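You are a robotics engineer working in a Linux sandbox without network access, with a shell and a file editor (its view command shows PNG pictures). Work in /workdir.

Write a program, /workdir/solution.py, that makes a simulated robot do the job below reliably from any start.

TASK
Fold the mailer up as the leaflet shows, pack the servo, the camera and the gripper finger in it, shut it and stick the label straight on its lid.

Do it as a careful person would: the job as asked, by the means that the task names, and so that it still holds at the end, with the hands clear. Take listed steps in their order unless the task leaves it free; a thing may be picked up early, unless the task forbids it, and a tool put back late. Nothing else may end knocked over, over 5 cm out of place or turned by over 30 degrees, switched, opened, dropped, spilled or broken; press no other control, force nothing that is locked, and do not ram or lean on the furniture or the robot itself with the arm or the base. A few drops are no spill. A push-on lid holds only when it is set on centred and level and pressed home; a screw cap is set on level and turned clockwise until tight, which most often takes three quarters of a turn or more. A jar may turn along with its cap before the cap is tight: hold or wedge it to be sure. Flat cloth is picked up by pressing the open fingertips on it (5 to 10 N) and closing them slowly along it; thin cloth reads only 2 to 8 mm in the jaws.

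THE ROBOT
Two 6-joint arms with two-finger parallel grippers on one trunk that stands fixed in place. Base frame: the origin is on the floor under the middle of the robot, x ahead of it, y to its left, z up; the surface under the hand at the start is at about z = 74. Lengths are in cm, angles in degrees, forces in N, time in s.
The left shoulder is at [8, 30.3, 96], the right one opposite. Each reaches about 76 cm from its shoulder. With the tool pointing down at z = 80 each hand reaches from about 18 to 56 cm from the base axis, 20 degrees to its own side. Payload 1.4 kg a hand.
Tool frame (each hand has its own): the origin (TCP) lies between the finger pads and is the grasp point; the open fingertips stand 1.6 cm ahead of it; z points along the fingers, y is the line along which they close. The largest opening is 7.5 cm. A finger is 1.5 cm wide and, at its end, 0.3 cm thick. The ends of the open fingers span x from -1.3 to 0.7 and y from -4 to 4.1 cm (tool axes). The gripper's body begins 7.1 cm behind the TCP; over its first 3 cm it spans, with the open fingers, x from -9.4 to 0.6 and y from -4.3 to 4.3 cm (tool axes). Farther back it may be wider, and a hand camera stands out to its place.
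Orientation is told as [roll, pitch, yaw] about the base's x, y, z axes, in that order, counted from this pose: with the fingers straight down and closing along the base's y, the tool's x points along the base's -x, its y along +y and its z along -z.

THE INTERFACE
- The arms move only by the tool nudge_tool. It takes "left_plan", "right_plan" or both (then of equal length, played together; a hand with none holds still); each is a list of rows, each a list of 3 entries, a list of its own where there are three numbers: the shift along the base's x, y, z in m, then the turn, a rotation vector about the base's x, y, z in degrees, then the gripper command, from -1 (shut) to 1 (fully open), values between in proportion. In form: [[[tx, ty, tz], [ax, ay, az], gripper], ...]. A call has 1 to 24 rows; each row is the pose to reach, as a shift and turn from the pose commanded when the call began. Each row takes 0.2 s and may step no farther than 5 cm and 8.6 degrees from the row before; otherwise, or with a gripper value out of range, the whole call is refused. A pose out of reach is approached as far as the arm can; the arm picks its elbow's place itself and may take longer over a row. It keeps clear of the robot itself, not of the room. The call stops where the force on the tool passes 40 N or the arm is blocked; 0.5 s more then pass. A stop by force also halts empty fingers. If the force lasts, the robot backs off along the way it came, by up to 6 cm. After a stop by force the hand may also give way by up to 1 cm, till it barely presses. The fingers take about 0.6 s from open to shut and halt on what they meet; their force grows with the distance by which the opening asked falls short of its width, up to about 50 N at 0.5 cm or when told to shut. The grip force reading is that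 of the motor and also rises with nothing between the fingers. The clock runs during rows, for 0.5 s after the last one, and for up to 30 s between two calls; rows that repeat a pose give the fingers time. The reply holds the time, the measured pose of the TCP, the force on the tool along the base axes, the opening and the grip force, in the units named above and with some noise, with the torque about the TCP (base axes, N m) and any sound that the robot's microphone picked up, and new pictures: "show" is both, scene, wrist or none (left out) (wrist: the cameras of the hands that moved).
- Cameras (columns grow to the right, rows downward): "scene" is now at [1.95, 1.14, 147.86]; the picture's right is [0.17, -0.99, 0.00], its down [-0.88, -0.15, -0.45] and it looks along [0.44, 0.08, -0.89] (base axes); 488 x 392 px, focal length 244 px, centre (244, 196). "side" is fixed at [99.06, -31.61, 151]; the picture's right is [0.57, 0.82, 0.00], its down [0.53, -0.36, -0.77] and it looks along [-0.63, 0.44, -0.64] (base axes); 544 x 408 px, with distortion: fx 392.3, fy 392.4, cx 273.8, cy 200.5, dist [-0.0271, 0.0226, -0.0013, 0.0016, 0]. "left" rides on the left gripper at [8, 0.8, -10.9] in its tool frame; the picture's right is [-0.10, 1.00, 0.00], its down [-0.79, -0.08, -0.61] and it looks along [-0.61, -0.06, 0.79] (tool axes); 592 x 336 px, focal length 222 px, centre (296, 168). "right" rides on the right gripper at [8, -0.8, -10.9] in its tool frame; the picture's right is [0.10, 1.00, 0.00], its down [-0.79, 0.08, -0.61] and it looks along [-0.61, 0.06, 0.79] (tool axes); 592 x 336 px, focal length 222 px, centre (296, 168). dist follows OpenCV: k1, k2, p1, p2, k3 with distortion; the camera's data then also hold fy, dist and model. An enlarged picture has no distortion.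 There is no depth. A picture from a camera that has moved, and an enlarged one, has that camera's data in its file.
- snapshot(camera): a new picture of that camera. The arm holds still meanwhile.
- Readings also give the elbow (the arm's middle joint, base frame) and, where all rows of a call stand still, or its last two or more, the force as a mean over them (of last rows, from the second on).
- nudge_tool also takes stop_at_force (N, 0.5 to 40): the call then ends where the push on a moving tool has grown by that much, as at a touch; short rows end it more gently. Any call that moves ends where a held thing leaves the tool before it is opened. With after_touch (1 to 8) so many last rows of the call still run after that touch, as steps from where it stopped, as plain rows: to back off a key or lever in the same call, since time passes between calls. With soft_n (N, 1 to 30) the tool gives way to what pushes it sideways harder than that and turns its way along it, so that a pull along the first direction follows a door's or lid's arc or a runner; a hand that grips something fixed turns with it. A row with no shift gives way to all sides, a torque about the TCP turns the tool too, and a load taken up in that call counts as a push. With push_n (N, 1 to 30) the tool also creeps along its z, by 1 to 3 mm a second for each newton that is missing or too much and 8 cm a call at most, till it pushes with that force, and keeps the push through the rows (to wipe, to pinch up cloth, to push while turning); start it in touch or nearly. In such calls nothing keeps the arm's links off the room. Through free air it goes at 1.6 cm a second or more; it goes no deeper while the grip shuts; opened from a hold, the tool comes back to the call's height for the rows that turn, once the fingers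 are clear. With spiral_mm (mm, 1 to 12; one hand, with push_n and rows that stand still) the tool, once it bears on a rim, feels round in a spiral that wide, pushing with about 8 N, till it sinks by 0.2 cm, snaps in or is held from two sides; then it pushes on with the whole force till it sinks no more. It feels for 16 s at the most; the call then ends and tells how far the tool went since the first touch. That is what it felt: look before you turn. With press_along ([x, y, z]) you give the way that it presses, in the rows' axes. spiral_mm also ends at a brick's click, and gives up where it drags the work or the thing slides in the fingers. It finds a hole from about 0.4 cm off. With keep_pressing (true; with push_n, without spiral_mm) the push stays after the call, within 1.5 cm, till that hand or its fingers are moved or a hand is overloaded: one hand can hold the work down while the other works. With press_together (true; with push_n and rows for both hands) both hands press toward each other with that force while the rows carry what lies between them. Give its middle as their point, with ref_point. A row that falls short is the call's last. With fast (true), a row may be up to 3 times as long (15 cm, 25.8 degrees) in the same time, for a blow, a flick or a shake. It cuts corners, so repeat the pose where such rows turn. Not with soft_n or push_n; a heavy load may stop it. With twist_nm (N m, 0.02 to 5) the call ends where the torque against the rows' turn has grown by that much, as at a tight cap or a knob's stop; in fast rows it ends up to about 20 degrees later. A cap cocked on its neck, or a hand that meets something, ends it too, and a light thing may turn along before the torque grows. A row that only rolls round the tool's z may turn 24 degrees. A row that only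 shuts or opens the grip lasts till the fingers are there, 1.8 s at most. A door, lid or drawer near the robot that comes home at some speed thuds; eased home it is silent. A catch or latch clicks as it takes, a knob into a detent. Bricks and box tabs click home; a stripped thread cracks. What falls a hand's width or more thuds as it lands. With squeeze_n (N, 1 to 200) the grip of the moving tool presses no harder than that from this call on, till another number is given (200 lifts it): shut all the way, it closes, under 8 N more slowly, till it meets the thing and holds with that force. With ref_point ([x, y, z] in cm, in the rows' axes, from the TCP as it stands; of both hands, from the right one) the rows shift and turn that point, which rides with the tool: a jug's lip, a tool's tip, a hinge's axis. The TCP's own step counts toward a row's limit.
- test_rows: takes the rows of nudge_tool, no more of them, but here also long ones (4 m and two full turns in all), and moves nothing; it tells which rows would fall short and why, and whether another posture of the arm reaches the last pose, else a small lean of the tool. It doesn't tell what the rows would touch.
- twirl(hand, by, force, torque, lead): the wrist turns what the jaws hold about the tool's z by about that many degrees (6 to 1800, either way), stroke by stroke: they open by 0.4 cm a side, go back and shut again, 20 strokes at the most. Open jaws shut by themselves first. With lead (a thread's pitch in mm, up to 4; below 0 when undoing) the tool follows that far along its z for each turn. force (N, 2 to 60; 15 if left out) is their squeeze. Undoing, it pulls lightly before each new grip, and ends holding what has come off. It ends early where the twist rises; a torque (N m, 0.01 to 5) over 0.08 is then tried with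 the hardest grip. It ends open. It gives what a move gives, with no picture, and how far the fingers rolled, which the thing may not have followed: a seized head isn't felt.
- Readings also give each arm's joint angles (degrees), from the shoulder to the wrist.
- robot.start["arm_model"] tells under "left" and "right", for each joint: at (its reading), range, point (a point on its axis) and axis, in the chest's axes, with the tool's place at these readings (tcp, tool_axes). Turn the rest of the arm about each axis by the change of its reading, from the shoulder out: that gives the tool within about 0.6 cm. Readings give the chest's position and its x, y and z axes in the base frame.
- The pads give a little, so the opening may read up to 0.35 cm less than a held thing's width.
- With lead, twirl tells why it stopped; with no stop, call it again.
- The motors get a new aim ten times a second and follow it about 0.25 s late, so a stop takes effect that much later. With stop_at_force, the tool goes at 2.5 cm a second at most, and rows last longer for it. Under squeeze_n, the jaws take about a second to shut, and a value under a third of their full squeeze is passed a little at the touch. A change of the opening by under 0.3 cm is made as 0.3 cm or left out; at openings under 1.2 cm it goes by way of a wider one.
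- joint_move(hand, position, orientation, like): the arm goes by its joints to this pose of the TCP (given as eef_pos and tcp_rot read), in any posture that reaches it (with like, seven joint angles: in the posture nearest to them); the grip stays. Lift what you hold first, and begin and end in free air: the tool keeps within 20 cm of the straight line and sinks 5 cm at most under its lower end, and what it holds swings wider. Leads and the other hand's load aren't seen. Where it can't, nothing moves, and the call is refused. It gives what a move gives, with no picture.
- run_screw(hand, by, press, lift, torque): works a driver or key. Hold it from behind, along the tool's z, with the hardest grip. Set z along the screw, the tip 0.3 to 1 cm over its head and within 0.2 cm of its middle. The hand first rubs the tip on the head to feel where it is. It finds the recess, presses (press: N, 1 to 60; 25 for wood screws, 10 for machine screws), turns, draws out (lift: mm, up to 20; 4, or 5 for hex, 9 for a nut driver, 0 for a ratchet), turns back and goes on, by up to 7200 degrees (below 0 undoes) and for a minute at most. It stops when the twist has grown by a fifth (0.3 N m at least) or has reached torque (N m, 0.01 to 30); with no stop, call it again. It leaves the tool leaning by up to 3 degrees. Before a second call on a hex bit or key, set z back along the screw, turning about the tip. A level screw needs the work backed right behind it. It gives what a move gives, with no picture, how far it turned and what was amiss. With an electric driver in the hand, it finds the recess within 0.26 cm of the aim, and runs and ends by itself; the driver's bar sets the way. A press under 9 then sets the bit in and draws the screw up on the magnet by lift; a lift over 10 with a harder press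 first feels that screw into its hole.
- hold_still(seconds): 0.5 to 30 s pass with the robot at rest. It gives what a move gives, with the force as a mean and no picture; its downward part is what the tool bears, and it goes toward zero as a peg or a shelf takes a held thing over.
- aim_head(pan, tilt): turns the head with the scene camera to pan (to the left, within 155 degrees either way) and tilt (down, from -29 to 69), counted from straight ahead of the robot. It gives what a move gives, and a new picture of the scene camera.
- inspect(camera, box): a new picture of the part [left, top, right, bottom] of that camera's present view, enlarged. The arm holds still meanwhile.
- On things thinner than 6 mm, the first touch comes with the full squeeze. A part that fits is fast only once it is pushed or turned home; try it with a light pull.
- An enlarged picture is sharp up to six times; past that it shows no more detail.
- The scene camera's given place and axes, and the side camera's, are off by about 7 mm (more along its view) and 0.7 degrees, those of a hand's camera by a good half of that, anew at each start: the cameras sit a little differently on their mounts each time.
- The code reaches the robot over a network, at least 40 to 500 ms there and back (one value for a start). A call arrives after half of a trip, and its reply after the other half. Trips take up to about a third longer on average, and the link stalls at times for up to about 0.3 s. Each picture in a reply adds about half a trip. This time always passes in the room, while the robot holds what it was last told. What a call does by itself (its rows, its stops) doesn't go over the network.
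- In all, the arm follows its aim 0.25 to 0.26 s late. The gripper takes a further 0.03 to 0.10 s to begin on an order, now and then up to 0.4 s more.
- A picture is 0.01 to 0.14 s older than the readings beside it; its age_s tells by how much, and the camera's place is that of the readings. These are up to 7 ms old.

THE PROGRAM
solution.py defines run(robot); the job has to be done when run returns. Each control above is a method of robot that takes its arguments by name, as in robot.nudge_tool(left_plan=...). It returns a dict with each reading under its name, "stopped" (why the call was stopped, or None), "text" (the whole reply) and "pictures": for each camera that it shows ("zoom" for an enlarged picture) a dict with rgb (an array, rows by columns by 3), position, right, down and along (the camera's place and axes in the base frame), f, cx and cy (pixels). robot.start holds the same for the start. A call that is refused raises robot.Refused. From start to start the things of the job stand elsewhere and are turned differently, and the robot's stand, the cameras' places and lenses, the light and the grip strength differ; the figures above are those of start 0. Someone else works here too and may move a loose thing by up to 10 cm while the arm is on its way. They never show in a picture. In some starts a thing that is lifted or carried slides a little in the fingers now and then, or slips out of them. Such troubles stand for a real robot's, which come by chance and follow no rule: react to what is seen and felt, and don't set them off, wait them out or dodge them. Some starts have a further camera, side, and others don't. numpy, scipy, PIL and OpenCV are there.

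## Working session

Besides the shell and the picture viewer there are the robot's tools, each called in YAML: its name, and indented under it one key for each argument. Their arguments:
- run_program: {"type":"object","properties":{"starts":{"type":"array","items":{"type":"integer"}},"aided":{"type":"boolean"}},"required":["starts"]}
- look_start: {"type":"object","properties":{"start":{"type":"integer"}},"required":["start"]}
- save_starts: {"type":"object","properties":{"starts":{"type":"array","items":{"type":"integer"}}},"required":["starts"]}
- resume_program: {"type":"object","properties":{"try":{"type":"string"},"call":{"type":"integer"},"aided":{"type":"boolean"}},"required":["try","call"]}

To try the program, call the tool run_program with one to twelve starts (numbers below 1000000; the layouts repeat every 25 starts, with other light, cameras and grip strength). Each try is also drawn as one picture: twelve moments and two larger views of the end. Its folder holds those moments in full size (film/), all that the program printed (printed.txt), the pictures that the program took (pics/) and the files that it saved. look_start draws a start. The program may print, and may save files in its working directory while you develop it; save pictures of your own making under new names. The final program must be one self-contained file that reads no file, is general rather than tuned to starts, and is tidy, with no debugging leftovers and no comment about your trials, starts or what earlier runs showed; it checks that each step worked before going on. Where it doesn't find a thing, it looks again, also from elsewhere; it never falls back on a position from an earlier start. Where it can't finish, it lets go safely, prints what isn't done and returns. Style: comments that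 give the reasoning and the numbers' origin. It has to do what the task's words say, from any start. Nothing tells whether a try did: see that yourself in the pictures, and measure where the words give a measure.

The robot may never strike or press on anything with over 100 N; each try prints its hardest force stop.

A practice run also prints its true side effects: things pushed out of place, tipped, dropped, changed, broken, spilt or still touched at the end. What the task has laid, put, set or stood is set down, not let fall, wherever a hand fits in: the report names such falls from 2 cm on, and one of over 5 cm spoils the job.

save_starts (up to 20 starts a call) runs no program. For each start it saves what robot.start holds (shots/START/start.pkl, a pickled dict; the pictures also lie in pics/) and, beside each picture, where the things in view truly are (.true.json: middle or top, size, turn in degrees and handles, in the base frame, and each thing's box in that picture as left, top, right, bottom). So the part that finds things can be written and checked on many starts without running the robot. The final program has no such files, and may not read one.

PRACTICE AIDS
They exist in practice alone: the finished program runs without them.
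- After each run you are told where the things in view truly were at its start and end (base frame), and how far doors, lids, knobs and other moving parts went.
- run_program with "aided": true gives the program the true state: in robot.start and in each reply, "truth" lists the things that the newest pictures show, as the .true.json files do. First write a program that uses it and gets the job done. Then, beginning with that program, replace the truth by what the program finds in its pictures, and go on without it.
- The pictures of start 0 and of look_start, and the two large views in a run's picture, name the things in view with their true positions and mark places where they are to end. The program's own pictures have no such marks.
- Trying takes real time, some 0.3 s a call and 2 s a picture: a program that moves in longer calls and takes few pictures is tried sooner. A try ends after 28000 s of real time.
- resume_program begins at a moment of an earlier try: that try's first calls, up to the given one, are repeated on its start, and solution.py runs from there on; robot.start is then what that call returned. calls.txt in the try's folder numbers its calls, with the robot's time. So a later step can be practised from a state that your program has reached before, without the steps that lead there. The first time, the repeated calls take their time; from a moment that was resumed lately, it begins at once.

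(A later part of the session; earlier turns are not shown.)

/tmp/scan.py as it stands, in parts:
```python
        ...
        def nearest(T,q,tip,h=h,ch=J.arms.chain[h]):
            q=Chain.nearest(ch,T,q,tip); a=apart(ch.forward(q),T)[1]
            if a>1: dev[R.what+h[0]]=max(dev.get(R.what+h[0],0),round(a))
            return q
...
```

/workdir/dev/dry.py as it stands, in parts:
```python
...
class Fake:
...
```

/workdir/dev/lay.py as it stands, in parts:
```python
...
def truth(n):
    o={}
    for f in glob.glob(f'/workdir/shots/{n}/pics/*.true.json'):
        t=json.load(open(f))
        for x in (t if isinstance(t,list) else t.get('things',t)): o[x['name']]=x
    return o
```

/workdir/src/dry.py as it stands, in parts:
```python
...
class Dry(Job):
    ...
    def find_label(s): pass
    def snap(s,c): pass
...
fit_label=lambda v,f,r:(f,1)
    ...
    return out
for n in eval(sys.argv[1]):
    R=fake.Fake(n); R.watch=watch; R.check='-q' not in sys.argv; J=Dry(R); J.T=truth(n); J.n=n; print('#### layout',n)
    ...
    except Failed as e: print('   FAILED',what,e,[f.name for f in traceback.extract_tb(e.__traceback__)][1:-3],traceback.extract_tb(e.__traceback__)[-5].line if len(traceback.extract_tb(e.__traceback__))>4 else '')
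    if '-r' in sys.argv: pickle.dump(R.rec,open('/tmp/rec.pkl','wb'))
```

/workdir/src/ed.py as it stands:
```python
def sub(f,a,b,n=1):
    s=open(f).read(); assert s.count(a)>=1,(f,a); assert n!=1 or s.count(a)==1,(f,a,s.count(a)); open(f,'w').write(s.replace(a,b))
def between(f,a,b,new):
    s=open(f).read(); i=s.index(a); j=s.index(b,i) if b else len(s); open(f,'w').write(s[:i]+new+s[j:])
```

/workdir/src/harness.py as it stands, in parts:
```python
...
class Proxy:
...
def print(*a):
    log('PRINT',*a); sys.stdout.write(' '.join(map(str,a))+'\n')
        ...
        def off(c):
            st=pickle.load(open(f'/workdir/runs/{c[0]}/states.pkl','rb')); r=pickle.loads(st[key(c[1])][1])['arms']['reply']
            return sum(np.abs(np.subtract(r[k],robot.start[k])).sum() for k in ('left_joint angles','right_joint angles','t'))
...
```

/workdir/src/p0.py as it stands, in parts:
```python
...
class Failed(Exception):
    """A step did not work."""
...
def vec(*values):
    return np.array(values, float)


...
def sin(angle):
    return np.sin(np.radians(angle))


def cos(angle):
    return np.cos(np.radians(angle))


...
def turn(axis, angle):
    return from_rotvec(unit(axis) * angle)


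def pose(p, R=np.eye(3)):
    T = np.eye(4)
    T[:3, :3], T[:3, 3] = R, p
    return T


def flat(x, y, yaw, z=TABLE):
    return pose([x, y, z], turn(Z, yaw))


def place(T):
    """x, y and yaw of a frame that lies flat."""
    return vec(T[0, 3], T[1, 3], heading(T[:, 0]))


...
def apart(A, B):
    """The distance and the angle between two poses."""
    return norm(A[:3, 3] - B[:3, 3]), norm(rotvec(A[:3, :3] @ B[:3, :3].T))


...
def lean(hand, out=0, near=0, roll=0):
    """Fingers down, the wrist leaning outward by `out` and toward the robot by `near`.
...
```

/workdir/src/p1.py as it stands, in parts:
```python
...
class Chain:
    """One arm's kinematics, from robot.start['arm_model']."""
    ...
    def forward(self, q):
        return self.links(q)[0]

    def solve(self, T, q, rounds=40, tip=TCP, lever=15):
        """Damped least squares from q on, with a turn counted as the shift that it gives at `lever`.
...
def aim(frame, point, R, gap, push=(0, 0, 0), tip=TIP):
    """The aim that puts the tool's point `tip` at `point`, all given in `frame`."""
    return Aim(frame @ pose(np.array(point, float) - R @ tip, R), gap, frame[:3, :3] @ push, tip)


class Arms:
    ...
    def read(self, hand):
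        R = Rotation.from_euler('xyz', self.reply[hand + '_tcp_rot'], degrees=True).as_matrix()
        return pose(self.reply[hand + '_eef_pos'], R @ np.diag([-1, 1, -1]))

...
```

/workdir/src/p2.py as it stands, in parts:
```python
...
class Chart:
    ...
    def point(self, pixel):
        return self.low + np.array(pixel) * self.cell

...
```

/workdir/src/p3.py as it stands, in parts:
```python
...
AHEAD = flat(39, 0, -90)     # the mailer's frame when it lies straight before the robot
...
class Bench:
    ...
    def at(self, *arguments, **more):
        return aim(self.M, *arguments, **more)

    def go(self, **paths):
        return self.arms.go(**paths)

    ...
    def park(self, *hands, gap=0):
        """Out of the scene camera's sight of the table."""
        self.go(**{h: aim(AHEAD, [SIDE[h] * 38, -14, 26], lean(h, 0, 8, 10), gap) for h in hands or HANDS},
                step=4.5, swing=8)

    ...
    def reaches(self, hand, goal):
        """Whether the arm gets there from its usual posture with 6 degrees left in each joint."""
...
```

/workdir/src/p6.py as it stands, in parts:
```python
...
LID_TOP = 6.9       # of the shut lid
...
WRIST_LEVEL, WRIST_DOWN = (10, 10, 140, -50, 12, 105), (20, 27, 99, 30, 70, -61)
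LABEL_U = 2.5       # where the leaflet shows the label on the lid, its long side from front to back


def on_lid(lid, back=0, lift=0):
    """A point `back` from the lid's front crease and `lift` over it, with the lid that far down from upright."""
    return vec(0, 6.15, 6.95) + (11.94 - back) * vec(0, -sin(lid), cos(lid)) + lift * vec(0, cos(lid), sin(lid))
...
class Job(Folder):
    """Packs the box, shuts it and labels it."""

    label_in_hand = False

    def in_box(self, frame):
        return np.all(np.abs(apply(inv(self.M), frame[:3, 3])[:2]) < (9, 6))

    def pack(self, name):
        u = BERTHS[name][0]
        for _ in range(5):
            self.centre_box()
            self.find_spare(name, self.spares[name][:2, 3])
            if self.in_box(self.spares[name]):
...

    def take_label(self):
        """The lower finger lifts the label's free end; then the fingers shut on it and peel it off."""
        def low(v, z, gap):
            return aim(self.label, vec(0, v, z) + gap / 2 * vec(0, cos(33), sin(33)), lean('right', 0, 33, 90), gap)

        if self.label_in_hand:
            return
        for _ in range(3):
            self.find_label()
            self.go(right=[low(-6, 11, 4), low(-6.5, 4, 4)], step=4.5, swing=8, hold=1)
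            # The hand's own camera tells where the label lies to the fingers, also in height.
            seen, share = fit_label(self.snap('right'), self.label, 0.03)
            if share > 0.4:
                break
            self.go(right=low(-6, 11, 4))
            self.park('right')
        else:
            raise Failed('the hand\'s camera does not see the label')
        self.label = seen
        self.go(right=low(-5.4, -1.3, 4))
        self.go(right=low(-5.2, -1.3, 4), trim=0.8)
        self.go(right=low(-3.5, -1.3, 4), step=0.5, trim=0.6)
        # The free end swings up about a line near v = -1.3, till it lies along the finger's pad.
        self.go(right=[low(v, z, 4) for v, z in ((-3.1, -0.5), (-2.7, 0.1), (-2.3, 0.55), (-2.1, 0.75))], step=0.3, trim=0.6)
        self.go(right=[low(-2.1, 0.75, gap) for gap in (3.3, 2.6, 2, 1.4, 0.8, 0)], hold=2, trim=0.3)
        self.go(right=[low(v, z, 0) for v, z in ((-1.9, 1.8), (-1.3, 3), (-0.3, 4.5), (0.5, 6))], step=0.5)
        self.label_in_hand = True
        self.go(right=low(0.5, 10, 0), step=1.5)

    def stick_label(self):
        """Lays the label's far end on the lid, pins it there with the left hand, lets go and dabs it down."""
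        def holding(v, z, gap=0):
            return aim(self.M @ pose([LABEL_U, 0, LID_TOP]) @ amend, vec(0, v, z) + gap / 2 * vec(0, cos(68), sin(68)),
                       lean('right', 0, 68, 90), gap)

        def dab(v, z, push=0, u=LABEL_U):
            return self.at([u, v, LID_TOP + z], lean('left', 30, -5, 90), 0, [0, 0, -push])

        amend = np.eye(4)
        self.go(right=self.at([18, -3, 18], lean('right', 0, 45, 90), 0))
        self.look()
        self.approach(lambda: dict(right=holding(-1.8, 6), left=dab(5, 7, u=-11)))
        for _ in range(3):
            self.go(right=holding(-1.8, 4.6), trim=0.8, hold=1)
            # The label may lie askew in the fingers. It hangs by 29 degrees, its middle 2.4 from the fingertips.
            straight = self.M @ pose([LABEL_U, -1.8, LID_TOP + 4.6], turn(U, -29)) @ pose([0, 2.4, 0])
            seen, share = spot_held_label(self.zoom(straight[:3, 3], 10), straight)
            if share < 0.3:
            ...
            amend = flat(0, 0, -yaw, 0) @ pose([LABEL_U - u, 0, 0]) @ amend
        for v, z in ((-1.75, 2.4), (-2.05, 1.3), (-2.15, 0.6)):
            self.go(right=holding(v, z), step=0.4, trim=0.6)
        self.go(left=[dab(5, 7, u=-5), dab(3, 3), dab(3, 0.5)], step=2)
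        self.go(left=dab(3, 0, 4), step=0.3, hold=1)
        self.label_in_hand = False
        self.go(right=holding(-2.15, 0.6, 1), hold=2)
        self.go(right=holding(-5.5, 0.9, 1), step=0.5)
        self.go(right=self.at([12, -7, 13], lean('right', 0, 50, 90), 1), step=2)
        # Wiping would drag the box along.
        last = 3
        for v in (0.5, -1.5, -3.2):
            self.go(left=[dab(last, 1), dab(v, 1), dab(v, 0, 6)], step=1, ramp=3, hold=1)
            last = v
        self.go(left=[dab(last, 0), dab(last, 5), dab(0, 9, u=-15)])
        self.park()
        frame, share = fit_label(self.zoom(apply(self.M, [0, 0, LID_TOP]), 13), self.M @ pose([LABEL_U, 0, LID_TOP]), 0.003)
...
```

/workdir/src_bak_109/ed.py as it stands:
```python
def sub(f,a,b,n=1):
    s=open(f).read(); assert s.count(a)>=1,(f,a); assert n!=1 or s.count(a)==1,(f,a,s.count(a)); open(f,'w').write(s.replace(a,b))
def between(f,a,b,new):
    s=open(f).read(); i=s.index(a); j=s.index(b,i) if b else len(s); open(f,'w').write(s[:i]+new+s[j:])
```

```bash
cd /workdir; for d in runs/113_*; do echo "${d: -3} $(grep -E 'OFFS' $d/log.txt) $(grep HELD $d/log.txt)"; grep -A8 OFFS $d/log.txt | tail -6 | sed 's/ r\[[^]]*\]//; s/^[0-9]* *//' | cut -c1-90 | awk '{printf "   %s|", $0} END {print ""}' | cut -c1-420; done
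```

```text
200 OFFS (0.5, -0.5) HELD [-0.2 -0.1  1.1] 0.5886279413858517 60
   e[-0.1,-0.1,-0.1] F[0,-1,0] g3.99  |   e[0,0,0.1] F[0,0,-1] g3.99  LAB(42.2,-27.8,8.6,-99) |   e[0.1,0.3,0.3] F[0,1,0] g03  LAB(42.2,-27.8,9.0,-99,t15) |   e[0,0,0] F[1,0,-1] g03  LAB(43.0,-27.7,12.1,-98,t60) |   e[-0.1,0,0] F[-1,-1,-1] g03  LAB(43.0,-27.7,16.1,-98,t60) |   === 1,1 label call 22 t 50 23:42:07|
202 OFFS (0, -0.6) HELD [0.1 0.3 2.6] 0.217576593659345 62
   e[0.1,-0.1,0.3] F[-2,1,1] g4.01  |   e[-0.6,0.3,-0.4] F[-5,1,1] g4.01  LAB(65.8,-31.1,8.1,-82) |   e[0.4,-0.2,0.2] F[1,-1,0] g02  LAB(66.1,-31.0,8.6,-82) |   e[0,0,0.1] F[-2,2,0] g02  LAB(66.8,-31.1,11.5,-82,t60) |   e[0.1,0,-0.4] F[0,0,-1] g02  LAB(66.8,-31.1,15.0,-82,t60) |   === 1,1 label call 22 t 50 23:42:55|
205 OFFS (-0.6, 0) HELD [ 0.8 -0.5  2.3] -0.03313630019326297 60
   e[0,0,0] F[0,-1,1] g4.00  |   e[0.4,-0.5,-0.3] F[1,0,-1] g4.00  LAB(39.2,-31.7,8.0,-76) |   e[-0.3,0.4,0.5] F[-1,0,1] g03  LAB(39.6,-31.6,8.6,-76) |   e[0,0,0] F[2,0,-1] g03  LAB(40.2,-31.6,11.3,-76,t60) |   e[0,0,0] F[1,0,-2] g03  LAB(40.0,-31.6,15.3,-76,t60) |   === 1,1 label call 22 t 46 23:42:02|
211 OFFS (0, 0) HELD [-0.5  0.2  2.7] -6.869482508661392 60
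   e[-0.1,-0.1,-0.1] F[-2,0,0] g4.00  |   e[0.1,0.3,0.5] F[0,-1,0] g4.00  LAB(37.7,-49.1,8.8,-83) |   e[0.1,0.1,0.3] F[0,2,0] g01  LAB(37.5,-49.7,8.7,-93,t5) |   e[-0.1,0.1,0.2] F[1,2,0] g01  LAB(38.6,-49.1,11.6,-90,t60) |   e[-0.2,0.1,0.1] F[0,0,-1] g01  LAB(38.6,-49.0,15.5,-90,t60) |   === 1,1 label call 22 t 46 23:41:08|
215 OFFS (0, 0.8) HELD [-0.   0.3  3.6] -1.1382587949854468 61
   e[0,-0.1,0.1] F[0,-2,0] g4.00  |   e[0,-0.2,-0.1] F[0,-4,0] g4.00  LAB(57.9,-42.1,8.7,-78,t1) |   e[-0.1,0,0.1] F[-1,1,0] g00  |   e[0.1,0,-0.1] F[1,-3,0] g01  LAB(59.2,-42.1,11.5,-79,t60) |   e[0,0,-0.2] F[-1,0,0] g00  LAB(59.1,-42.1,15.4,-79,t60) |   === 1,1 label call 22 t 47 23:42:53|
216 OFFS (0.8, 0) 
   e[-0.2,-0.2,0] F[1,-3,0] g3.99  |   e[-0.2,-0.5,-0.1] F[0,0,0] g3.99  LAB(56.7,-37.1,8.6,-120) |   e[0,0,0] F[0,0,0] g03  LAB(58.1,-37.1,9.6,-122,t27) stopped in row 7 (right hand): the for|   FAILED Stopped('a move ended early: stopped in row 7 (right hand): the force on the tool p|   |   PRINT STOP Stopped('a move ended early: stopped in row 7 (right hand): the force on the to|
217 OFFS (0, 0.5) HELD [-0.1  0.1  3.1] 0.017271991712249246 60
   e[0,0,0] F[-2,0,0] g4.00  |   e[-0.1,0.2,0.1] F[0,1,0] g4.00  LAB(43.8,-46.3,8.6,-120) |   e[0,-0.1,0.2] F[1,-1,-1] g03  LAB(43.9,-46.3,8.7,-120,t2) |   e[0,0,0] F[1,0,-1] g03  LAB(44.9,-46.7,11.6,-120,t60) |   e[0.1,0.1,-0.1] F[0,1,-1] g03  LAB(44.9,-46.7,15.6,-120,t60) |   === 1,1 label call 22 t 54 23:42:54|
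219 OFFS (0, 0) HELD [0.5 0.2 2.1] -0.9383561000500862 60
   e[0.1,0,-0.1] F[0,-1,0] g4.02  |   e[0.3,-0.7,-0.5] F[1,-2,0] g4.02  LAB(50.9,-32.7,8.2,-81) |   e[0,0.3,0.1] F[0,1,2] g04  LAB(51.3,-32.6,8.7,-81) |   e[0.1,0,0] F[1,-1,-1] g04  LAB(52.1,-32.6,11.6,-81,t60) |   e[-0.1,0,-0.1] F[0,-1,-2] g04  LAB(52.0,-32.5,15.6,-81,t60) |   === 1,1 label call 22 t 47 23:41:16|
221 OFFS (0.5, 0) HELD [ 1.2  1.9 11.1] -20.01588764859656 0
   e[0.1,0.1,-0.1] F[1,0,0] g4.00  LAB(40.3,-48.1,8.0,-77,t23) |   e[-0.2,0,0.2] F[0,0,1] g4.00  LAB(41.0,-47.9,9.0,-77,t77) |   e[-0.1,0.1,0.1] F[-1,-2,0] g00  LAB(44.7,-48.6,7.5,-97) |   e[-0.1,-0.1,0.2] F[2,-1,-1] g00  |   e[0.2,-0.2,0] F[-1,0,-2] g00  |   === 1,1 label call 22 t 51 23:42:03|
236 OFFS (0.5, 0.4) HELD [-0.4 -0.1  2.9] -7.045588844037823 60
   e[0,-0.4,-0.2] F[0,-2,-1] g3.99  LAB(37.0,-49.2,7.9,-83,t16) |   e[0.1,0.3,0.5] F[-1,-1,-1] g3.99  LAB(37.9,-49.1,9.3,-83,t76) |   e[0.1,0.4,0.6] F[0,0,1] g02  LAB(38.4,-49.4,9.2,-92,t18) |   e[-0.2,0.1,0] F[0,0,-1] g02  LAB(39.2,-48.7,11.8,-90,t60) |   e[-0.2,0,0] F[0,-1,-1] g02  LAB(39.2,-48.7,15.8,-90,t60) |   === 1,1 label call 22 t 46 23:41:16|
242 OFFS (-0.5, -0.5) HELD [0.3 0.4 2.5] -0.44551402903370274 61
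   e[0.2,-0.1,-0.1] F[-1,1,0] g4.00  |   e[-0.4,0.4,-0.3] F[-1,2,-1] g4.01  LAB(43.4,-46.0,8.0,-120) |   e[0.5,-0.5,0.7] F[1,-1,0] g02  LAB(43.8,-46.3,8.6,-120) |   e[0.1,0,0.1] F[0,0,-1] g02  LAB(44.3,-46.4,11.0,-120,t61) |   e[0,0,0] F[0,1,-1] g02  LAB(44.1,-46.5,15.1,-120,t61) |   === 1,1 label call 22 t 45 23:41:59|
246 OFFS (-0.5, 0.4) HELD [-0.2  0.5  3.2] -11.191464267184173 60
   e[-0.1,-0.1,0] F[1,0,0] g3.99  |   e[-0.1,0,0.1] F[0,0,-1] g3.99  LAB(40.7,-48.1,8.8,-77) |   e[-0.3,0,0.4] F[-1,-1,1] g04  LAB(40.6,-48.8,8.8,-90,t8) |   e[0,-0.2,0.1] F[1,1,-1] g04  LAB(41.4,-47.7,11.5,-88,t60) |   e[0.1,-0.3,0.1] F[-1,0,-1] g04  LAB(41.2,-47.5,15.6,-88,t60) |   === 1,1 label call 22 t 47 23:42:54|
```

```bash
cd /workdir; cat > /tmp/lab.py <<'E'
import sys
sys.argv=['x','[]','-q']
exec(open('/workdir/src/dry.py').read())
for n in range(25):
    R=fake.Fake(n); J=Dry(R); J.T=truth(n); J.n=n; t=J.T['label']; L=flat(*t['centre'][:2],t['yaw'],81.5)
    ch=J.arms.chain['right']; o=''
    for tw in (0,-12,12,-24):
        Rr=lean('right',0,33,90); Rr=turn(Rr[:,1]*np.sign(Rr[1,1]),tw)@Rr
        g=aim(L,vec(0,-2.1,0.75),Rr,0)
        q=ch.at
        start=aim(AHEAD,[38,-14,26],lean('right',0,8,10),0).T
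        for s in (0,.3,.6,.8): q=ch.solve(between(start,g.T,s),q)[0]
        try: q=ch.nearest(g.T,q,g.tip)
        except Failed: o+=' FAIL'; continue
        m=np.minimum(q-ch.range[:,0],ch.range[:,1]-q)
        o+=f' | {q.round(0) if tw==0 else ""} J{m.argmin()+1}:{m.min():.0f} dev {apart(ch.forward(q),g.T)[1]:.0f}'
    print(n,t['centre'][:2],t['yaw'],o)
print(ch.range)
E
python3 /tmp/lab.py
```

```text
0 [41.7, -27.7] -99.0  | [ 19.   6. 144.   0. 105. -66.] J3:31 dev 0 |  J3:39 dev 0 |  J3:26 dev 0 |  J3:49 dev 0
1 [35.0, -35.0] -111.0  | [ 10.  -8. 157.   1. 106. -63.] J3:18 dev 0 |  J3:25 dev 0 |  J3:13 dev 0 |  J3:35 dev 0
2 [65.7, -31.1] -82.0  | [  2.  45.  85.  17.  87. -95.] J6:23 dev 0 |  J6:27 dev 0 |  J6:19 dev 0 |  J6:30 dev 0
3 [54.6, -33.5] -64.0  | [  -7.   25.  119.    7.   75. -114.] J6:4 dev 4 |  J6:5 dev 0 |  J6:4 dev 10 |  J6:9 dev 0
4 [53.2, -42.4] -105.0  | [ -8.  26. 117.   4.  94. -84.] J6:34 dev 0 |  J6:39 dev 0 |  J6:29 dev 0 |  J6:45 dev 0
5 [39.1, -31.7] -76.0  | [  -1.   -6.  157.   -3.   82. -103.] J6:15 dev 0 |  J3:17 dev 0 |  J6:5 dev 0 |  J3:19 dev 0
6 [46.0, -45.5] -68.0  | [ -25.   15.  133.    2.   74. -114.] J6:4 dev 18 |  J6:4 dev 12 FAIL |  J6:4 dev 8
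7 [43.8, -38.1] -123.0  | [  4.  14. 133.   5. 109. -58.] J3:42 dev 0 |  J3:52 dev 0 |  J3:34 dev 0 |  J5:48 dev 0
8 [54.9, -36.8] -113.0  | [  3.  31. 109.  10. 104. -68.] J6:50 dev 0 |  J6:56 dev 0 |  J6:45 dev 0 |  J5:50 dev 0
9 [33.0, -38.2] -105.0  | [ -3. -17. 164.  -0.  97. -80.] J3:11 dev 0 |  J3:14 dev 0 |  J3:10 dev 0 |  J3:21 dev 0
10 [28.5, -27.2] -120.0  | [ 41.  -6. 153.  21. 121. -22.] J3:22 dev 0 |  J3:33 dev 0 |  J3:11 dev 0 |  J4:43 dev 0
11 [37.0, -49.2] -83.0  | [ -35.    2.  148.   -0.   76. -114.] J6:4 dev 14 |  J6:4 dev 8 |  J6:4 dev 21 |  J6:4 dev 2
12 [54.2, -39.6] -71.0  | [ -14.   25.  118.    7.   75. -114.] J6:4 dev 5 |  J6:5 dev 0 |  J6:4 dev 10 |  J6:9 dev 0
13 [36.9, -34.7] -128.0  | [ 14.   5. 144.   9. 116. -43.] J3:31 dev 0 |  J3:43 dev 0 |  J3:22 dev 0 |  J5:48 dev 0
14 [60.9, -36.9] -127.0  | [  5.  48.  78.  28. 111. -53.] J4:60 dev 0 |  J4:42 dev 0 |  J6:60 dev 0 |  J4:15 dev 1
15 [57.3, -42.2] -78.0  | [ -15.   31.  108.   11.   76. -113.] J6:5 dev 0 |  J6:10 dev 0 |  J6:4 dev 5 |  J6:14 dev 0
16 [56.3, -36.9] -120.0  | [  4.  36. 100.  16. 108. -61.] J6:57 dev 0 |  J5:59 dev 0 |  J6:53 dev 0 |  J4:43 dev 0
17 [43.3, -46.0] -120.0  | [-12.  13. 136.  -1. 100. -75.] J3:39 dev 0 |  J3:45 dev 0 |  J3:36 dev 0 |  J5:52 dev 0
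18 [36.3, -40.7] -119.0  | [ -3.  -2. 153.  -1. 104. -67.] J3:22 dev 0 |  J3:29 dev 0 |  J3:18 dev 0 |  J3:38 dev 0
19 [50.8, -32.7] -81.0  | [ -0.  18. 130.  -0.  85. -98.] J6:20 dev 0 |  J6:26 dev 0 |  J6:14 dev 0 |  J6:31 dev 0
20 [51.3, -36.5] -79.0  | [  -8.   19.  128.    2.   80. -106.] J6:12 dev 0 |  J6:18 dev 0 |  J6:5 dev 0 |  J6:22 dev 0
21 [40.0, -48.2] -77.0  | [ -31.    7.  143.    0.   75. -114.] J6:4 dev 16 |  J6:4 dev 10 FAIL |  J6:4 dev 5
22 [48.4, -27.1] -126.0  | [ 21.  29. 110.  21. 117. -38.] J5:61 dev 0 |  J4:49 dev 0 |  J3:52 dev 0 |  J4:28 dev 0
23 [39.7, -29.2] -92.0  | [ 14.  -1. 152.  -3.  99. -76.] J3:23 dev 0 |  J3:28 dev 0 |  J3:20 dev 0 |  J3:36 dev 0
24 [53.7, -38.6] -93.0  | [ -6.  24. 120.   3.  89. -92.] J6:26 dev 0 |  J6:31 dev 0 |  J6:20 dev 0 |  J6:36 dev 0
[[-148.  173.]
 [ -88.  118.]
 [   2.  175.]
 [ -88.   88.]
 [   2.  178.]
 [-118.  118.]]
```

```bash
cd /workdir; cat > /tmp/lab.py <<'E'
import sys
sys.argv=['x','[]','-q']
exec(open('/workdir/src/dry.py').read())
R=fake.Fake(0); J=Dry(R); ch=J.arms.chain['right']
def show(g,roll):
    q=ch.at
    start=aim(AHEAD,[38,-14,26],lean('right',0,8,10),0).T
    for s in (0,.2,.4,.6,.8): q=ch.solve(between(start,g.T,s),q)[0]
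    try: q=ch.nearest(g.T,q,g.tip)
    except Failed: return ' FAIL'
    m=np.minimum(q-ch.range[:,0],ch.range[:,1]-q)
    return f' | {q.round(0)} J{m.argmin()+1}:{m.min():.0f} dev {apart(ch.forward(q),g.T)[1]:.0f}'
for n in (3,5,6,11,12,15,19,20,21):
    t=truth(n)['label']; L=flat(*t['centre'][:2],t['yaw'],81.5)
    print(n,t['centre'][:2],t['yaw'],*[show(aim(L,vec(0,-2.1,0.75),lean('right',0,33,r),0),r) for r in (90,-90)])
for M in (flat(43,1,-90),flat(43,1,-80),flat(41,-1,-76),flat(45,3,-84)):
    for nm,p,near in (('way',(18,-3,18),45),('hover',(2.5,-1.8,13),68),('low',(2.5,-2.1,7.5),68),('away',(12,-7,13),50)):
        print(place(M),nm,*[show(aim(M,p,lean('right',0,near,r),0),r) for r in (90,-90)])
E
python3 /tmp/lab.py
```

```text
3 [54.6, -33.5] -64.0  | [  -7.   24.  119.    7.   75. -114.] J6:4 dev 4  | [-18.  35. 101.  19.  68.  51.] J5:66 dev 0
5 [39.1, -31.7] -76.0  | [  -1.   -6.  157.   -3.   82. -103.] J6:15 dev 0  | [-22.   3. 147.   2.  72.  59.] J3:28 dev 0
6 [46.0, -45.5] -68.0  | [ -25.   15.  133.    2.   74. -114.] J6:4 dev 18  | [-38.  31. 107.  25.  62.  34.] J5:60 dev 0
11 [37.0, -49.2] -83.0  | [ -35.    2.  148.   -0.   76. -114.] J6:4 dev 14  | [-52.  18. 126.  17.  62.  36.] J3:49 dev 0
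12 [54.2, -39.6] -71.0  | [ -14.   25.  118.    7.   75. -114.] J6:4 dev 4  | [-25.  36.  99.  20.  68.  51.] J5:66 dev 0
15 [57.3, -42.2] -78.0  | [ -15.   31.  108.   11.   76. -113.] J6:5 dev 0  | [-25.  40.  92.  20.  71.  58.] J6:60 dev 0
19 [50.8, -32.7] -81.0  | [ -0.  18. 130.  -0.  85. -98.] J6:20 dev 0  | [-15.  22. 123.   5.  77.  70.] J6:48 dev 0
20 [51.3, -36.5] -79.0  | [  -8.   19.  128.    2.   80. -106.] J6:12 dev 0  | [-21.  26. 117.   9.  73.  62.] J6:56 dev 0
21 [40.0, -48.2] -77.0  | [ -31.    7.  143.    0.   75. -114.] J6:4 dev 16  | [-47.  23. 119.  20.  62.  34.] J3:56 dev 0
[ 43.   1. -90.] way  | [ 40.  -3. 135.  11. 117. -60.] J3:40 dev 0  | [ 22. -15. 145.   7. 105. 106.] J6:12 dev 0
[ 43.   1. -90.] hover  | [ 61.  33. 123. -25. 144. -56.] J5:34 dev 0  | [ 53.  24. 144. -45. 137. 114.] J6:4 dev 1
[ 43.   1. -90.] low  | [ 61.  43. 123. -36. 144. -56.] J5:34 dev 0  | [ 53.  38. 144. -60. 137. 114.] J6:4 dev 2
[ 43.   1. -90.] away  | [ 56.   8. 139.  -1. 129. -47.] J3:36 dev 0  | [ 40.  -7. 157. -15. 117. 114.] J6:4 dev 5
[ 43.   1. -80.] way  | [ 32.  -3. 135.   5. 105. -74.] J3:40 dev 0  | [ 14.  -7. 140.   3.  93.  93.] J6:25 dev 0
[ 43.   1. -80.] hover  | [ 58.  29. 132. -40. 134. -67.] J3:43 dev 0  | [ 47.  23. 148. -54. 124. 106.] J6:12 dev 0
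[ 43.   1. -80.] low  | [ 59.  41. 132. -52. 134. -67.] J4:36 dev 0  | [ 47.  39. 147. -69. 124. 106.] J6:12 dev 0
[ 43.   1. -80.] away  | [ 48.   4. 145. -13. 118. -63.] J3:30 dev 0  | [ 30.  -5. 156. -20. 105. 103.] J6:15 dev 0
[ 41.  -1. -76.] way  | [ 28.  -8. 140.   4. 100. -80.] J3:35 dev 0  | [  8.  -9. 141.   3.  86.  86.] J6:32 dev 0
[ 41.  -1. -76.] hover  | [ 58.  25. 142. -47. 130. -70.] J3:33 dev 0  | [ 44.  20. 155. -60. 117. 102.] J6:16 dev 0
[ 41.  -1. -76.] low  | [ 58.  39. 142. -61. 131. -70.] J4:27 dev 0  | [ 44.  38. 155. -78. 118. 102.] J4:10 dev 0
[ 41.  -1. -76.] away  | [ 45.  -2. 153. -16. 113. -69.] J3:22 dev 0  | [ 23. -10. 161. -21.  97.  96.] J3:14 dev 0
[ 45.   3. -84.] way  | [ 36.   3. 129.   7. 111. -68.] J3:46 dev 0  | [ 20.  -5. 137.   3. 100. 100.] J6:18 dev 0
[ 45.   3. -84.] hover  | [ 58.  34. 121. -32. 137. -64.] J5:41 dev 0  | [ 49.  26. 139. -47. 129. 109.] J6:9 dev 0
[ 45.   3. -84.] low  | [ 59.  45. 121. -42. 138. -64.] J5:40 dev 0  | [ 49.  40. 139. -60. 129. 109.] J6:9 dev 0
[ 45.   3. -84.] away  | [ 51.  11. 137.  -8. 123. -57.] J3:38 dev 0  | [ 36.   0. 151. -17. 113. 110.] J6:8 dev 0
```

```bash
cd /workdir; for d in runs/109_* runs/088_*; do sed -n '/=== 18,1/,$p' $d/log.txt | grep -E "LOOK|LABEL" | sed 's/  */ /g; s/^[0-9]* //' | tail -n +2 | awk '{printf "%s | ", $0} END {if (NR) print ""}' | cut -c1-330; done
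```

```text
LOOK [ 43.8 1.6 -82.1] err [-0.7 0.1 -0.1] n 93  | LABEL 0.79 [ 44.5 -0.2 -82.6] 84.34 ([45.0, -0.4, 84.1], -82.0) | LABEL 0.79 [ 44.2 -0.2 -82.7] 84.68 ([45.0, -0.4, 84.1], -82.0) | LABEL 0.68 [ 43.6 -0.3 -82.9] 85.02 ([45.0, -0.4, 84.1], -82.0) | LABEL 0.80 [ 44.4 -1. -82. ] 84.34 ([45.0, -1.1, 84.0], -82.0) | LABEL 0.79 [ 44.
LOOK [ 43.3 1.7 -80.4] err [-0.6 -0.3 -0.4] n 91  | LABEL 0.80 [ 43.6 -0.2 -80.7] 84.68 ([44.2, 0.0, 84.2], -80.0) | LABEL 0.72 [ 42.9 -0.4 -80.8] 85.02 ([44.2, 0.0, 84.2], -80.0) | LABEL 0.80 [ 43.6 -0.2 -80.7] 84.68 ([44.2, 0.0, 84.2], -80.0) | LABEL 0.79 [ 43.1 -0.7 -80.2] 85.02 ([44.1, -0.4, 84.0], -79.0) | LABEL 0.80 [ 43.3
LOOK [ 43.3 -0.7 -82.4] err [-0.1 0. 0.6] n 95  | LABEL 0.02 [ 44.4 -3. -77.9] 84.34 ([39.4, -49.8, 81.6], -87.0) | LABEL 0.02 [ 44. -2.6 -80.2] 84.34 ([39.4, -49.8, 81.6], -87.0) | LABEL 0.01 [ 44.6 -3.5 -81.2] 84.34 ([39.4, -49.8, 81.6], -87.0) | LABEL 0.43 [ 40.8 -48.8 3.8] 81.50 ([39.4, -49.8, 81.6], -87.0) | LABEL 0.47 [ 40
LOOK [ 43.4 -0.1 -77. ] err [-0.4 -0.1 -0. ] n 76  | LABEL 0.80 [ 44.4 -1.8 -78.4] 84.34 ([44.5, -1.8, 83.9], -77.0) | LABEL 0.71 [ 43.8 -1.9 -78.7] 84.68 ([44.5, -1.8, 83.9], -77.0) | LABEL 0.71 [ 43.4 -1.9 -78.8] 85.02 ([44.5, -1.8, 83.9], -77.0) | LABEL 0.79 [ 44.3 -2.3 -76.7] 84.34 ([44.6, -2.3, 83.9], -76.0) | LABEL 0.79 [ 
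LOOK [ 43. -0.2 -77.9] err [-0.7 -0.2 0.1] n 97  | LABEL 0.79 [ 43.6 -1.9 -78.9] 84.34 ([44.2, -1.9, 84.0], -78.0) | LABEL 0.78 [ 43.4 -1.9 -79. ] 84.68 ([44.2, -1.9, 84.0], -78.0) | LABEL 0.66 [ 42.9 -2. -79.4] 85.02 ([44.2, -1.9, 84.0], -78.0) | LABEL 0.79 [ 43.3 -2.5 -77.6] 84.68 ([44.1, -2.4, 84.0], -77.0) | LABEL 0.76 [ 43.
LOOK [ 42.6 -0.1 -82.5] err [-0.1 0.1 -0.5] n 96  | LABEL 0.79 [ 43.5 -1.9 -83.4] 84.34 ([43.3, -2.0, 84.3], -83.0) | LABEL 0.83 [ 43.8 -1.9 -83.2] 84.00 ([43.3, -2.0, 84.3], -83.0) | LABEL 0.82 [ 42.8 -2. -83.6] 84.68 ([43.3, -2.0, 84.3], -83.0) | LABEL 0.75 [ 42.7 -3.1 -83.6] 84.68 ([43.3, -3.2, 83.6], -82.0) | LABEL 0.73 [ 42
LOOK [ 43.4 -0.4 -80.2] err [-0.3 0. -0.2] n 66  | LABEL 0.80 [ 44. -2.4 -81.1] 84.34 ([44.2, -2.6, 84.0], -80.0) | LABEL 0.77 [ 43.7 -2.4 -81.5] 84.68 ([44.2, -2.6, 84.0], -80.0) | LABEL 0.80 [ 43.7 -2.4 -81.3] 84.68 ([44.2, -2.6, 84.0], -80.0) | LABEL 0.78 [ 44. -2.4 -80.9] 80.90 ([44.2, -2.5, 80.9], -81.0) | 
LOOK [ 43.9 2.3 -78.2] err [ 0. -0.1 -0.2] n 77  | LABEL 0.79 [ 44.1 0.3 -78.3] 84.68 ([44.4, 0.4, 83.8], -78.0) | LABEL 0.79 [ 43.8 0.3 -78.5] 85.02 ([44.4, 0.4, 83.8], -78.0) | LABEL 0.66 [ 43.6 0.3 -78.8] 85.02 ([44.4, 0.4, 83.8], -78.0) | LABEL 0.79 [ 44.3 -0.3 -78.6] 84.68 ([44.7, -0.2, 83.8], -78.0) | LABEL 0.66 [ 43.9 -0.
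LOOK [ 44.2 1.5 -80.6] err [ 0.1 -0.3 0.4] n 100  | LABEL 0.79 [ 44.9 -0.4 -80.5] 84.34 ([44.5, -0.2, 84.3], -80.0) | LABEL 0.79 [ 44.7 -0.4 -80.6] 84.68 ([44.5, -0.2, 84.3], -80.0) | LABEL 0.66 [ 44.3 -0.5 -80.8] 84.68 ([44.5, -0.2, 84.3], -80.0) | LABEL 0.78 [ 44.5 -1. -80.6] 80.90 ([44.3, -0.8, 80.9], -80.0) | 
LOOK [ 43.4 1.6 -78.7] err [-0.6 -0.1 0.3] n 68  | LABEL 0.80 [ 44.2 -0.1 -79.5] 84.34 ([44.5, 0.0, 84.3], -79.0) | LABEL 0.82 [ 43.5 -0.2 -79.6] 84.68 ([44.5, 0.0, 84.3], -79.0) | LABEL 0.80 [ 44.2 -0.1 -79.5] 84.34 ([44.5, 0.0, 84.3], -79.0) | LABEL 0.79 [ 43.7 -1. -78.4] 84.68 ([44.5, -0.9, 83.8], -78.0) | LABEL 0.78 [ 43.4 -
LOOK [ 43.6 2.1 -79.5] err [-0.3 -0. 0.5] n 94  | LABEL 0.80 [ 44.4 0.2 -79.1] 84.34 ([44.7, 0.2, 84.0], -79.0) | LABEL 0.67 [ 43.9 0.1 -79.4] 84.68 ([44.7, 0.2, 84.0], -79.0) | LABEL 0.72 [ 43.4 0. -79.3] 85.02 ([44.7, 0.2, 84.0], -79.0) | LABEL 0.78 [ 44.3 0.1 -78.9] 80.90 ([44.5, 0.1, 80.9], -79.0) | 
LOOK [ 44. 1.8 -78.4] err [-0.2 -0.2 -0.4] n 90  | LABEL 0.80 [ 44.8 0.2 -78.4] 84.34 ([44.6, 0.3, 84.4], -78.0) | LABEL 0.75 [ 44.1 0.1 -78.7] 84.68 ([44.6, 0.3, 84.4], -78.0) | LABEL 0.80 [ 44.8 0.2 -78.4] 84.34 ([44.6, 0.3, 84.4], -78.0) | LABEL 0.80 [ 43.6 -0.7 -78.3] 85.02 ([44.3, -0.6, 83.9], -77.0) | LABEL 0.80 [ 43.6 -0.
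LOOK [ 43.4 1.7 -79.8] err [-0.2 -0.1 0.2] n 96  | LABEL 0.79 [ 43.9 0.2 -79.5] 84.34 ([43.9, 0.2, 84.1], -79.0) | LABEL 0.79 [ 43.7 0.1 -79.6] 84.68 ([43.9, 0.2, 84.1], -79.0) | LABEL 0.79 [ 43.7 0.1 -79.6] 84.68 ([43.9, 0.2, 84.1], -79.0) | LABEL 0.79 [ 43.1 -1. -80.2] 85.02 ([44.0, -0.9, 83.6], -79.0) | LABEL 0.79 [ 43.1 -1. 
LOOK [ 43.6 1.4 -78.3] err [-0.7 -0.2 -0.3] n 78  | LABEL 0.80 [ 44.7 -0.4 -80.3] 84.34 ([45.1, -0.3, 84.1], -79.0) | LABEL 0.79 [ 44. -0.5 -80.5] 84.68 ([45.1, -0.3, 84.1], -79.0) | LABEL 0.80 [ 44.9 -0.3 -80.1] 84.00 ([45.1, -0.3, 84.1], -79.0) | LABEL 0.79 [ 44.5 -1.2 -78.5] 84.34 ([45.2, -1.1, 83.8], -77.0) | LABEL 0.79 [ 44
LOOK [ 43.9 0.2 -80.6] err [-0.6 0.2 -0.6] n 93  | LABEL 0.72 [ 44.6 -2.7 -91.6] 84.34 ([44.9, -2.9, 84.5], -89.0) | LABEL 0.73 [ 44.3 -2.7 -91.5] 84.68 ([44.9, -2.9, 84.5], -89.0) | LABEL 0.73 [ 44.3 -2.7 -91.4] 84.68 ([44.9, -2.9, 84.5], -89.0) | LABEL 0.66 [ 44.2 -2. -80.5] 84.68 ([44.9, -2.2, 84.2], -78.0) | LABEL 0.70 [ 44.
```

```bash
cd /workdir/src; python3 - <<'E'
from ed import *
between('p6.py',"    def take_label(self):","    def stick_label(self):",'''    def label_fingers(self, frame, v, z, near, gap=0):
        """The tip of the right hand's lower finger at v and z in `frame`."""
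        out, roll = self.label_hold
        return aim(frame, vec(0, v, z) + gap / 2 * vec(0, cos(near), sin(near)), lean('right', out, near, roll), gap)

    def take_label(self):
        """The lower finger lifts the label's free end; then the fingers shut on it and peel it off."""
        def low(v, z, gap):
            return self.label_fingers(self.label, v, z, 33, gap)

        if self.label_in_hand:
            return
        for _ in range(3):
            self.find_label()
            for self.label_hold in LABEL_HOLDS + LABEL_HOLDS[:1]:
                if self.reaches('right', low(-2.3, 0.6, 0)):
                    break
            self.go(right=[low(-6, 11, 4), low(-6.5, 4, 4)], step=4.5, swing=8, hold=1)
            # The hand's own camera tells where the label lies to the fingers, also in height.
            seen, share = fit_label(self.snap('right'), self.label, 0.03)
            if share > 0.4:
                break
            self.go(right=low(-6, 11, 4))
            self.park('right')
        else:
            raise Failed('the hand\\'s camera does not see the label')
        self.label = seen
        self.go(right=low(-5.4, -1.3, 4))
        self.go(right=low(-5.2, -1.3, 4), trim=0.8)
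        self.go(right=low(-3.65, -1.3, 4), step=0.5, trim=0.6)
        # The free end swings up about a line near v = -1.3, till it lies along the finger's pad.
        self.go(right=[low(v, z, 4) for v, z in ((-3.25, -0.55), (-2.9, 0), (-2.35, 0.6))], step=0.3, trim=0.6)
        self.go(right=[low(-2.35, 0.6, gap) for gap in (3.3, 2.6, 2, 1.4, 0.8, 0)], hold=2, trim=0.3)
        self.go(right=[low(v, z, 0) for v, z in ((-2, 1.7), (-1.3, 3), (-0.3, 4.5), (0.5, 6))], step=0.5)
        self.label_in_hand = True
        self.go(right=low(0.5, 10, 0), step=1.5)

''')
sub('p6.py','''            return aim(self.M @ pose([LABEL_U, 0, LID_TOP]) @ amend, vec(0, v, z) + gap / 2 * vec(0, cos(68), sin(68)),
                       lean('right', 0, 68, 90), gap)
''','''            return self.label_fingers(self.M @ pose([LABEL_U, 0, LID_TOP]) @ amend, v, z, 68, gap)
''')
sub('p6.py',"self.go(right=self.at([18, -3, 18], lean('right', 0, 45, 90), 0))","self.go(right=self.label_fingers(self.M @ pose(18 * U), -3, 18, 45))")
sub('p6.py',"self.go(right=self.at([12, -7, 13], lean('right', 0, 50, 90), 1), step=2)","self.go(right=self.label_fingers(self.M @ pose(12 * U), -7, 13, 50, 1), step=2)")
sub('p6.py','''its long side from front to back
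''','''its long side from front to back
# The right hand's lean outward and its roll on the label: the second way is for a feeder that
# stands so that the last joint would pass its end.
LABEL_HOLDS = [(0, 90), (10, -90)]
''')
sub('p6.py',"    label_in_hand = False\n\n    def in_box","    label_in_hand, label_hold = False, LABEL_HOLDS[0]\n\n    def in_box")
s=open('dry.py').read()
if 'LEANS' not in s:
    s=s.replace("for n in eval(sys.argv[1]):","""_near=Chain.nearest; LEANS={}
def nearest(self,T,q,tip):
    q=_near(self,T,q,tip); a=apart(self.forward(q),T)[1]
    if a>2.5: k=(R.what,R.n+1,'l' if self.point[0,1]>0 else 'r'); LEANS[k]=max(LEANS.get(k,0),round(a))
    return q
Chain.nearest=nearest
for n in eval(sys.argv[1]):
    LEANS.clear()""").replace("    if '-r' in sys.argv: pickle.dump","    if LEANS: print('   LEANS',LEANS)\n    if '-r' in sys.argv: pickle.dump")
    open('dry.py','w').write(s)
E
time python3 dry.py "range(0,25,2)" -q > /tmp/d1.txt & python3 dry.py "range(1,25,2)" -q > /tmp/d2.txt; wait; cat /tmp/d1.txt /tmp/d2.txt | grep -v -E "take|stroke|aside" | cut -c1-330
```

```text
#### layout 0
   ok 291 508 work [ 40.   2. -90.]
#### layout 2
   ok 325 566 work [ 46.   3. -90.]
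#### layout 4
   ok 314 541 work [ 40.  -4. -90.]
#### layout 6
   ok 314 542 work [ 40.  -4. -90.]
#### layout 8
   ok 325 555 work [ 40.  -4. -90.]
#### layout 10
   ok 291 514 work [ 40.   5. -90.]
#### layout 12
   ok 307 540 work [ 40.  -4. -90.]
#### layout 14
   ok 303 526 work [ 43.   0. -90.]
#### layout 16
   ok 302 522 work [ 47.5   1.  -90. ]
#### layout 18
   ok 315 542 work [ 40.  -4. -90.]
#### layout 20
   ok 291 509 work [ 41.   2. -90.]
#### layout 22
   ok 317 550 work [ 41.5   9.  -90. ]
#### layout 24
   ok 292 509 work [ 40.5  -2.  -90. ]
#### layout 1
   ok 302 527 work [ 40.   0. -90.]
#### layout 3
   ok 292 520 work [ 40.  -2. -90.]
#### layout 5
   ok 302 522 work [ 40.   9. -90.]
#### layout 7
   ok 303 527 work [ 40.  -1. -90.]
#### layout 9
   ok 304 524 work [ 40.  -3. -90.]
#### layout 11
   ok 327 559 work [ 40.  -4. -90.]
#### layout 13
   ok 330 562 work [ 40.  -3. -90.]
#### layout 15
   ok 327 556 work [ 40.  -4. -90.]
#### layout 17
   ok 318 550 work [ 40.  -4. -90.]
#### layout 19
   ok 303 523 work [ 40.  -4. -90.]
#### layout 21
   ok 331 574 work [ 40.  -4. -90.]
#### layout 23
   ok 303 524 work [ 40.   8. -90.]
real	2m24.936s
user	2m22.946s
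sys	0m0.173s
```

```bash
cd /workdir/src; (python3 dry.py "[6]" -v | sed -n '/packing the servo/,$p' | cut -c1-200 > /tmp/d1.txt) & python3 dry.py "[0]" -v | sed -n '/packing the gripper/,$p' | cut -c1-200 > /tmp/d2.txt; wait; cat /tmp/d1.txt; echo; head -30 /tmp/d2.txt
```

```text
  = packing the servo 197 345
   take servo (0, 22, -1.2)
   207 [l w5-flap 0.2]
   208 [l w5-flap 0.4] [l fa-front 0.4] [l fb-front 0.4]
   209 [l w5-flap 0.4]
   210 [l w5-flap 0.2]
  = packing the camera 211 366
   take camera (0, 22, -1.2)
   222 [l fb-front 0.5]
  = packing the gripper finger 225 388
   take gripper finger (0, 20, -1.6)
   236 [l fa-front 0.2] [l fb-front 0.2] [l body-front 0.3]
  = checking what is packed 239 410
  = bending the wings 239 410
   243 [l fa-left wing 0.2] [l fb-left wing 0.2] [r fa-right wing 0.2] [r fb-right wing 0.2]
   244 [l fa-left wing 0.3] [r fb-right wing 0.2] [hands w5-w5 2.1]
   245 [hands w5-w5 2.8] [l fa-left wing 0.3] [l fb-left wing 0.3] [r fa-right wing 0.3] [r fb-right wing 0.3]
  = bending the flap 245 422
   246 [l cam-table 0.4] [l fb-left wing 0.2] [r fa-right wing 0.2] [r fb-right wing 0.2]
   254 [l fa-left wing 0.2] [l fb-left wing 0.2]
   259 [l fb-back 0.2] [l body-lid 0.4]
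   260 [l fa-back 0.1] [l fb-lid 0.1] [l body-lid 0.2]
   261 [l fb-lid 0.1] [l body-lid 0.2]
   262 [l fb-back 0.1] [l body-lid 0.3]
   263 [l fb-back 0.2] [l body-lid 0.4]
   266 [l fb-back 0.4] [l body-lid 0.3]
   267 [r J5 3.8]
  = shutting the lid 267 456
   270 [l fb-back 0.3] [l body-lid 0.3]
   273 [l fb-back 0.1] [l body-lid 0.2]
   274 [l fb-back 0.1] [l body-lid 0.1] [l fb-lid 0.1]
   275 [l fb-back 0.0] [l body-lid 0.1] [r fa-flap 0.2] [l fb-lid 0.1]
   276 [l fa-back 0.5] [l fb-lid 0.1] [l body-lid 0.1] [r fa-flap 0.1]
   277 [l fb-back 0.0] [l body-lid 0.2] [r fb-flap 0.3]
   278 [l fb-back 0.3] [l body-lid 0.3] [r fb-flap 0.0]
   279 [l fb-back 0.4] [l body-lid 0.5] [r fb-flap 0.4] [r body-flap 0.5]
   280 [l fb-back 0.3] [l body-lid 0.3]
   281 [l fb-back 0.3] [l body-lid 0.3] [r fb-flap 0.0]
   282 [l fb-back 0.2] [l body-lid 0.3] [r fb-flap 0.0]
   283 [r fb-flap 0.5]
   285 [l fb-back 0.3]
   286 [l fb-back 0.4]
   287 [r fa-flap 0.1] [r fb-lid 0.0] [r fb-flap 0.0] [r fa-front 0.5] [r fb-front 0.3] [r body-lid 0.0]
  = sticking the label on 290 495
   292 [r fa-fixture 0.3]
   294 [r fb-fixture -1.5]
   295 [r fb-fixture 0.1]
   303 [r w4-beam 0.8]
   304 [r w4-beam 0.8]
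   306 [l fa-lid 0.2] [l fb-lid 0.2]
   308 [r w4-beam 0.0]
   309 [r J6 4.7]
   310 [l fa-lid 0.1] [l fb-lid 0.1]
   311 [l fa-lid 0.1] [l fb-lid 0.1]
   312 [l fa-lid 0.1] [l fb-lid 0.1]
   ok 314 542 work [ 40.  -4. -90.]

  = packing the gripper finger 203 360
   take gripper finger (180, 43, 3)
   213 [l fa-lid 0.4] [l fb-lid 0.4]
   214 [l body-right inner 0.3] [l body-front 0.1]
   215 [l body-right inner 0.1] [l fb-right inner 0.2] [l body-right rim 0.3]
  = checking what is packed 217 382
  = bending the wings 217 382
   221 [l fa-left wing 0.2] [l fb-left wing 0.2] [r fa-right wing 0.2] [r fb-right wing 0.2]
   222 [l fa-left wing 0.3] [r fb-right wing 0.2] [hands w5-w5 2.3]
   223 [l fa-left wing 0.3] [l fb-left wing 0.3] [r fa-right wing 0.3] [r fb-right wing 0.3]
  = bending the flap 223 395
   224 [l cam-table 0.4] [l fb-left wing 0.2] [r fa-right wing 0.3] [r fb-right wing 0.3]
   228 [r J6 3.7]
   229 [r J6 3.6]
   230 [r J6 3.6]
   231 [l fa-left wing 0.2] [l fb-left wing 0.2] [r J6 3.8]
   236 [l fb-back 0.2] [l body-lid 0.4]
   237 [l fa-back 0.1] [l fb-lid 0.1] [l body-lid 0.1] [l fb-back 0.1]
   238 [l fb-back 0.1] [l body-lid 0.2]
   239 [l fb-back 0.1] [l body-lid 0.3]
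   240 [l fb-back 0.2] [l body-lid 0.5]
   241 [l fb-back 0.5]
   243 [l fb-back 0.4] [l body-lid 0.3]
  = shutting the lid 244 427
   247 [l fb-lid 0.3] [l body-lid 0.3]
   250 [l fb-back 0.1] [l body-lid 0.1]
   251 [l fb-lid 0.1] [l body-lid 0.1]
   252 [l fb-back 0.1] [l body-lid 0.1] [r fa-flap 0.2] [l fb-lid 0.1]
   253 [l fa-back 0.5] [l fb-lid 0.1] [l body-lid 0.1] [r fa-flap 0.1]
   254 [l fb-back 0.1] [l body-lid 0.2] [r fb-flap 0.3]
```

```bash
cd /workdir; cat dev/hand.py | head -50
```

```text
from base import *
import pickle
from scipy.spatial import cKDTree
ST=pickle.load(open('/workdir/shots/9/start.pkl','rb'))
CH={h:Chain(ST['arm_model'][h],np.array(ST['chest position'])) for h in HANDS}
def boxpts(lo,hi,s=0.7):
    g=np.stack(np.meshgrid(*[np.linspace(a,b,max(2,int((b-a)/s)+1)) for a,b in zip(lo,hi)],indexing='ij'),-1).reshape(-1,3)
    return g[((np.abs(g-lo)<1e-6)|(np.abs(g-hi)<1e-6)).any(1)]
def cyl(a,b,r,s=1.0):
    a=np.array(a,float);b=np.array(b,float);d=unit(b-a);x=unit(np.cross(d,[0.3,0.5,0.8]));y=np.cross(d,x)
    t=np.linspace(0,2*np.pi,int(6.3*r/s),endpoint=False)
    ring=np.outer(np.cos(t),x)+np.outer(np.sin(t),y)
    return np.vstack([a+l*d+r*ring for l in np.linspace(0,np.linalg.norm(b-a),int(np.linalg.norm(b-a)/s)+2)]+[e+k*r*ring for e in (a,b) for k in (0,.35,.7)])
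def finger(sg,gap):
    P=[]
    for z in np.arange(1.6,-7.1,-0.4):
        x0=np.interp(-z,[-1.6,-1.2,3.4,4.5,7.1],[-0.4,-1.0,-5,-9.4,-9.4]); th=np.interp(-z,[-1.6,7.1],[0.3,1.8])
        for x in np.linspace(x0,0.65,max(3,int((0.65-x0)/0.5))): P+=[(x,sg*gap/2,z),(x,sg*(gap/2+th),z)]
    return np.array(P)
def parts(h,gap=0):
    s=1 if h=='left' else -1
    return dict(fa=finger(1,gap),fb=finger(-1,gap),body=boxpts(vec(-9.4,-4.3,-10.1),vec(0.6,4.3,-7.1)),motor=cyl([-4.4,0,-10],[-4.4,0,-19],3.2),
                cam=boxpts(vec(6.3,s*0.8-2.1,-14.5),vec(10.3,s*0.8+2.1,-10.5)),stalk=cyl([0,0,-11],[7,0,-13],1))
def arm(h,q,gap=0):
    T,p,a=CH[h].forward(q); o={k:apply(T,v) for k,v in parts(h,gap).items()}
    o['fore']=cyl(p[2],p[3],3.8,1.5); o['upper']=cyl(p[1],p[2],4,1.5); o['w4']=cyl(p[3]-3.5*a[3],p[3]+3.5*a[3],3.3); o['w5']=cyl(p[4]-3*a[4],p[4]+6*a[4],3.5)
    return o
def dist(A,B):
    best=(99,)
    for kb,b in B.items():
        t=cKDTree(b)
        for ka,a in A.items():
            d=t.query(a)[0].min()
            if d<best[0]: best=(round(d,1),ka,kb)
    return best
```

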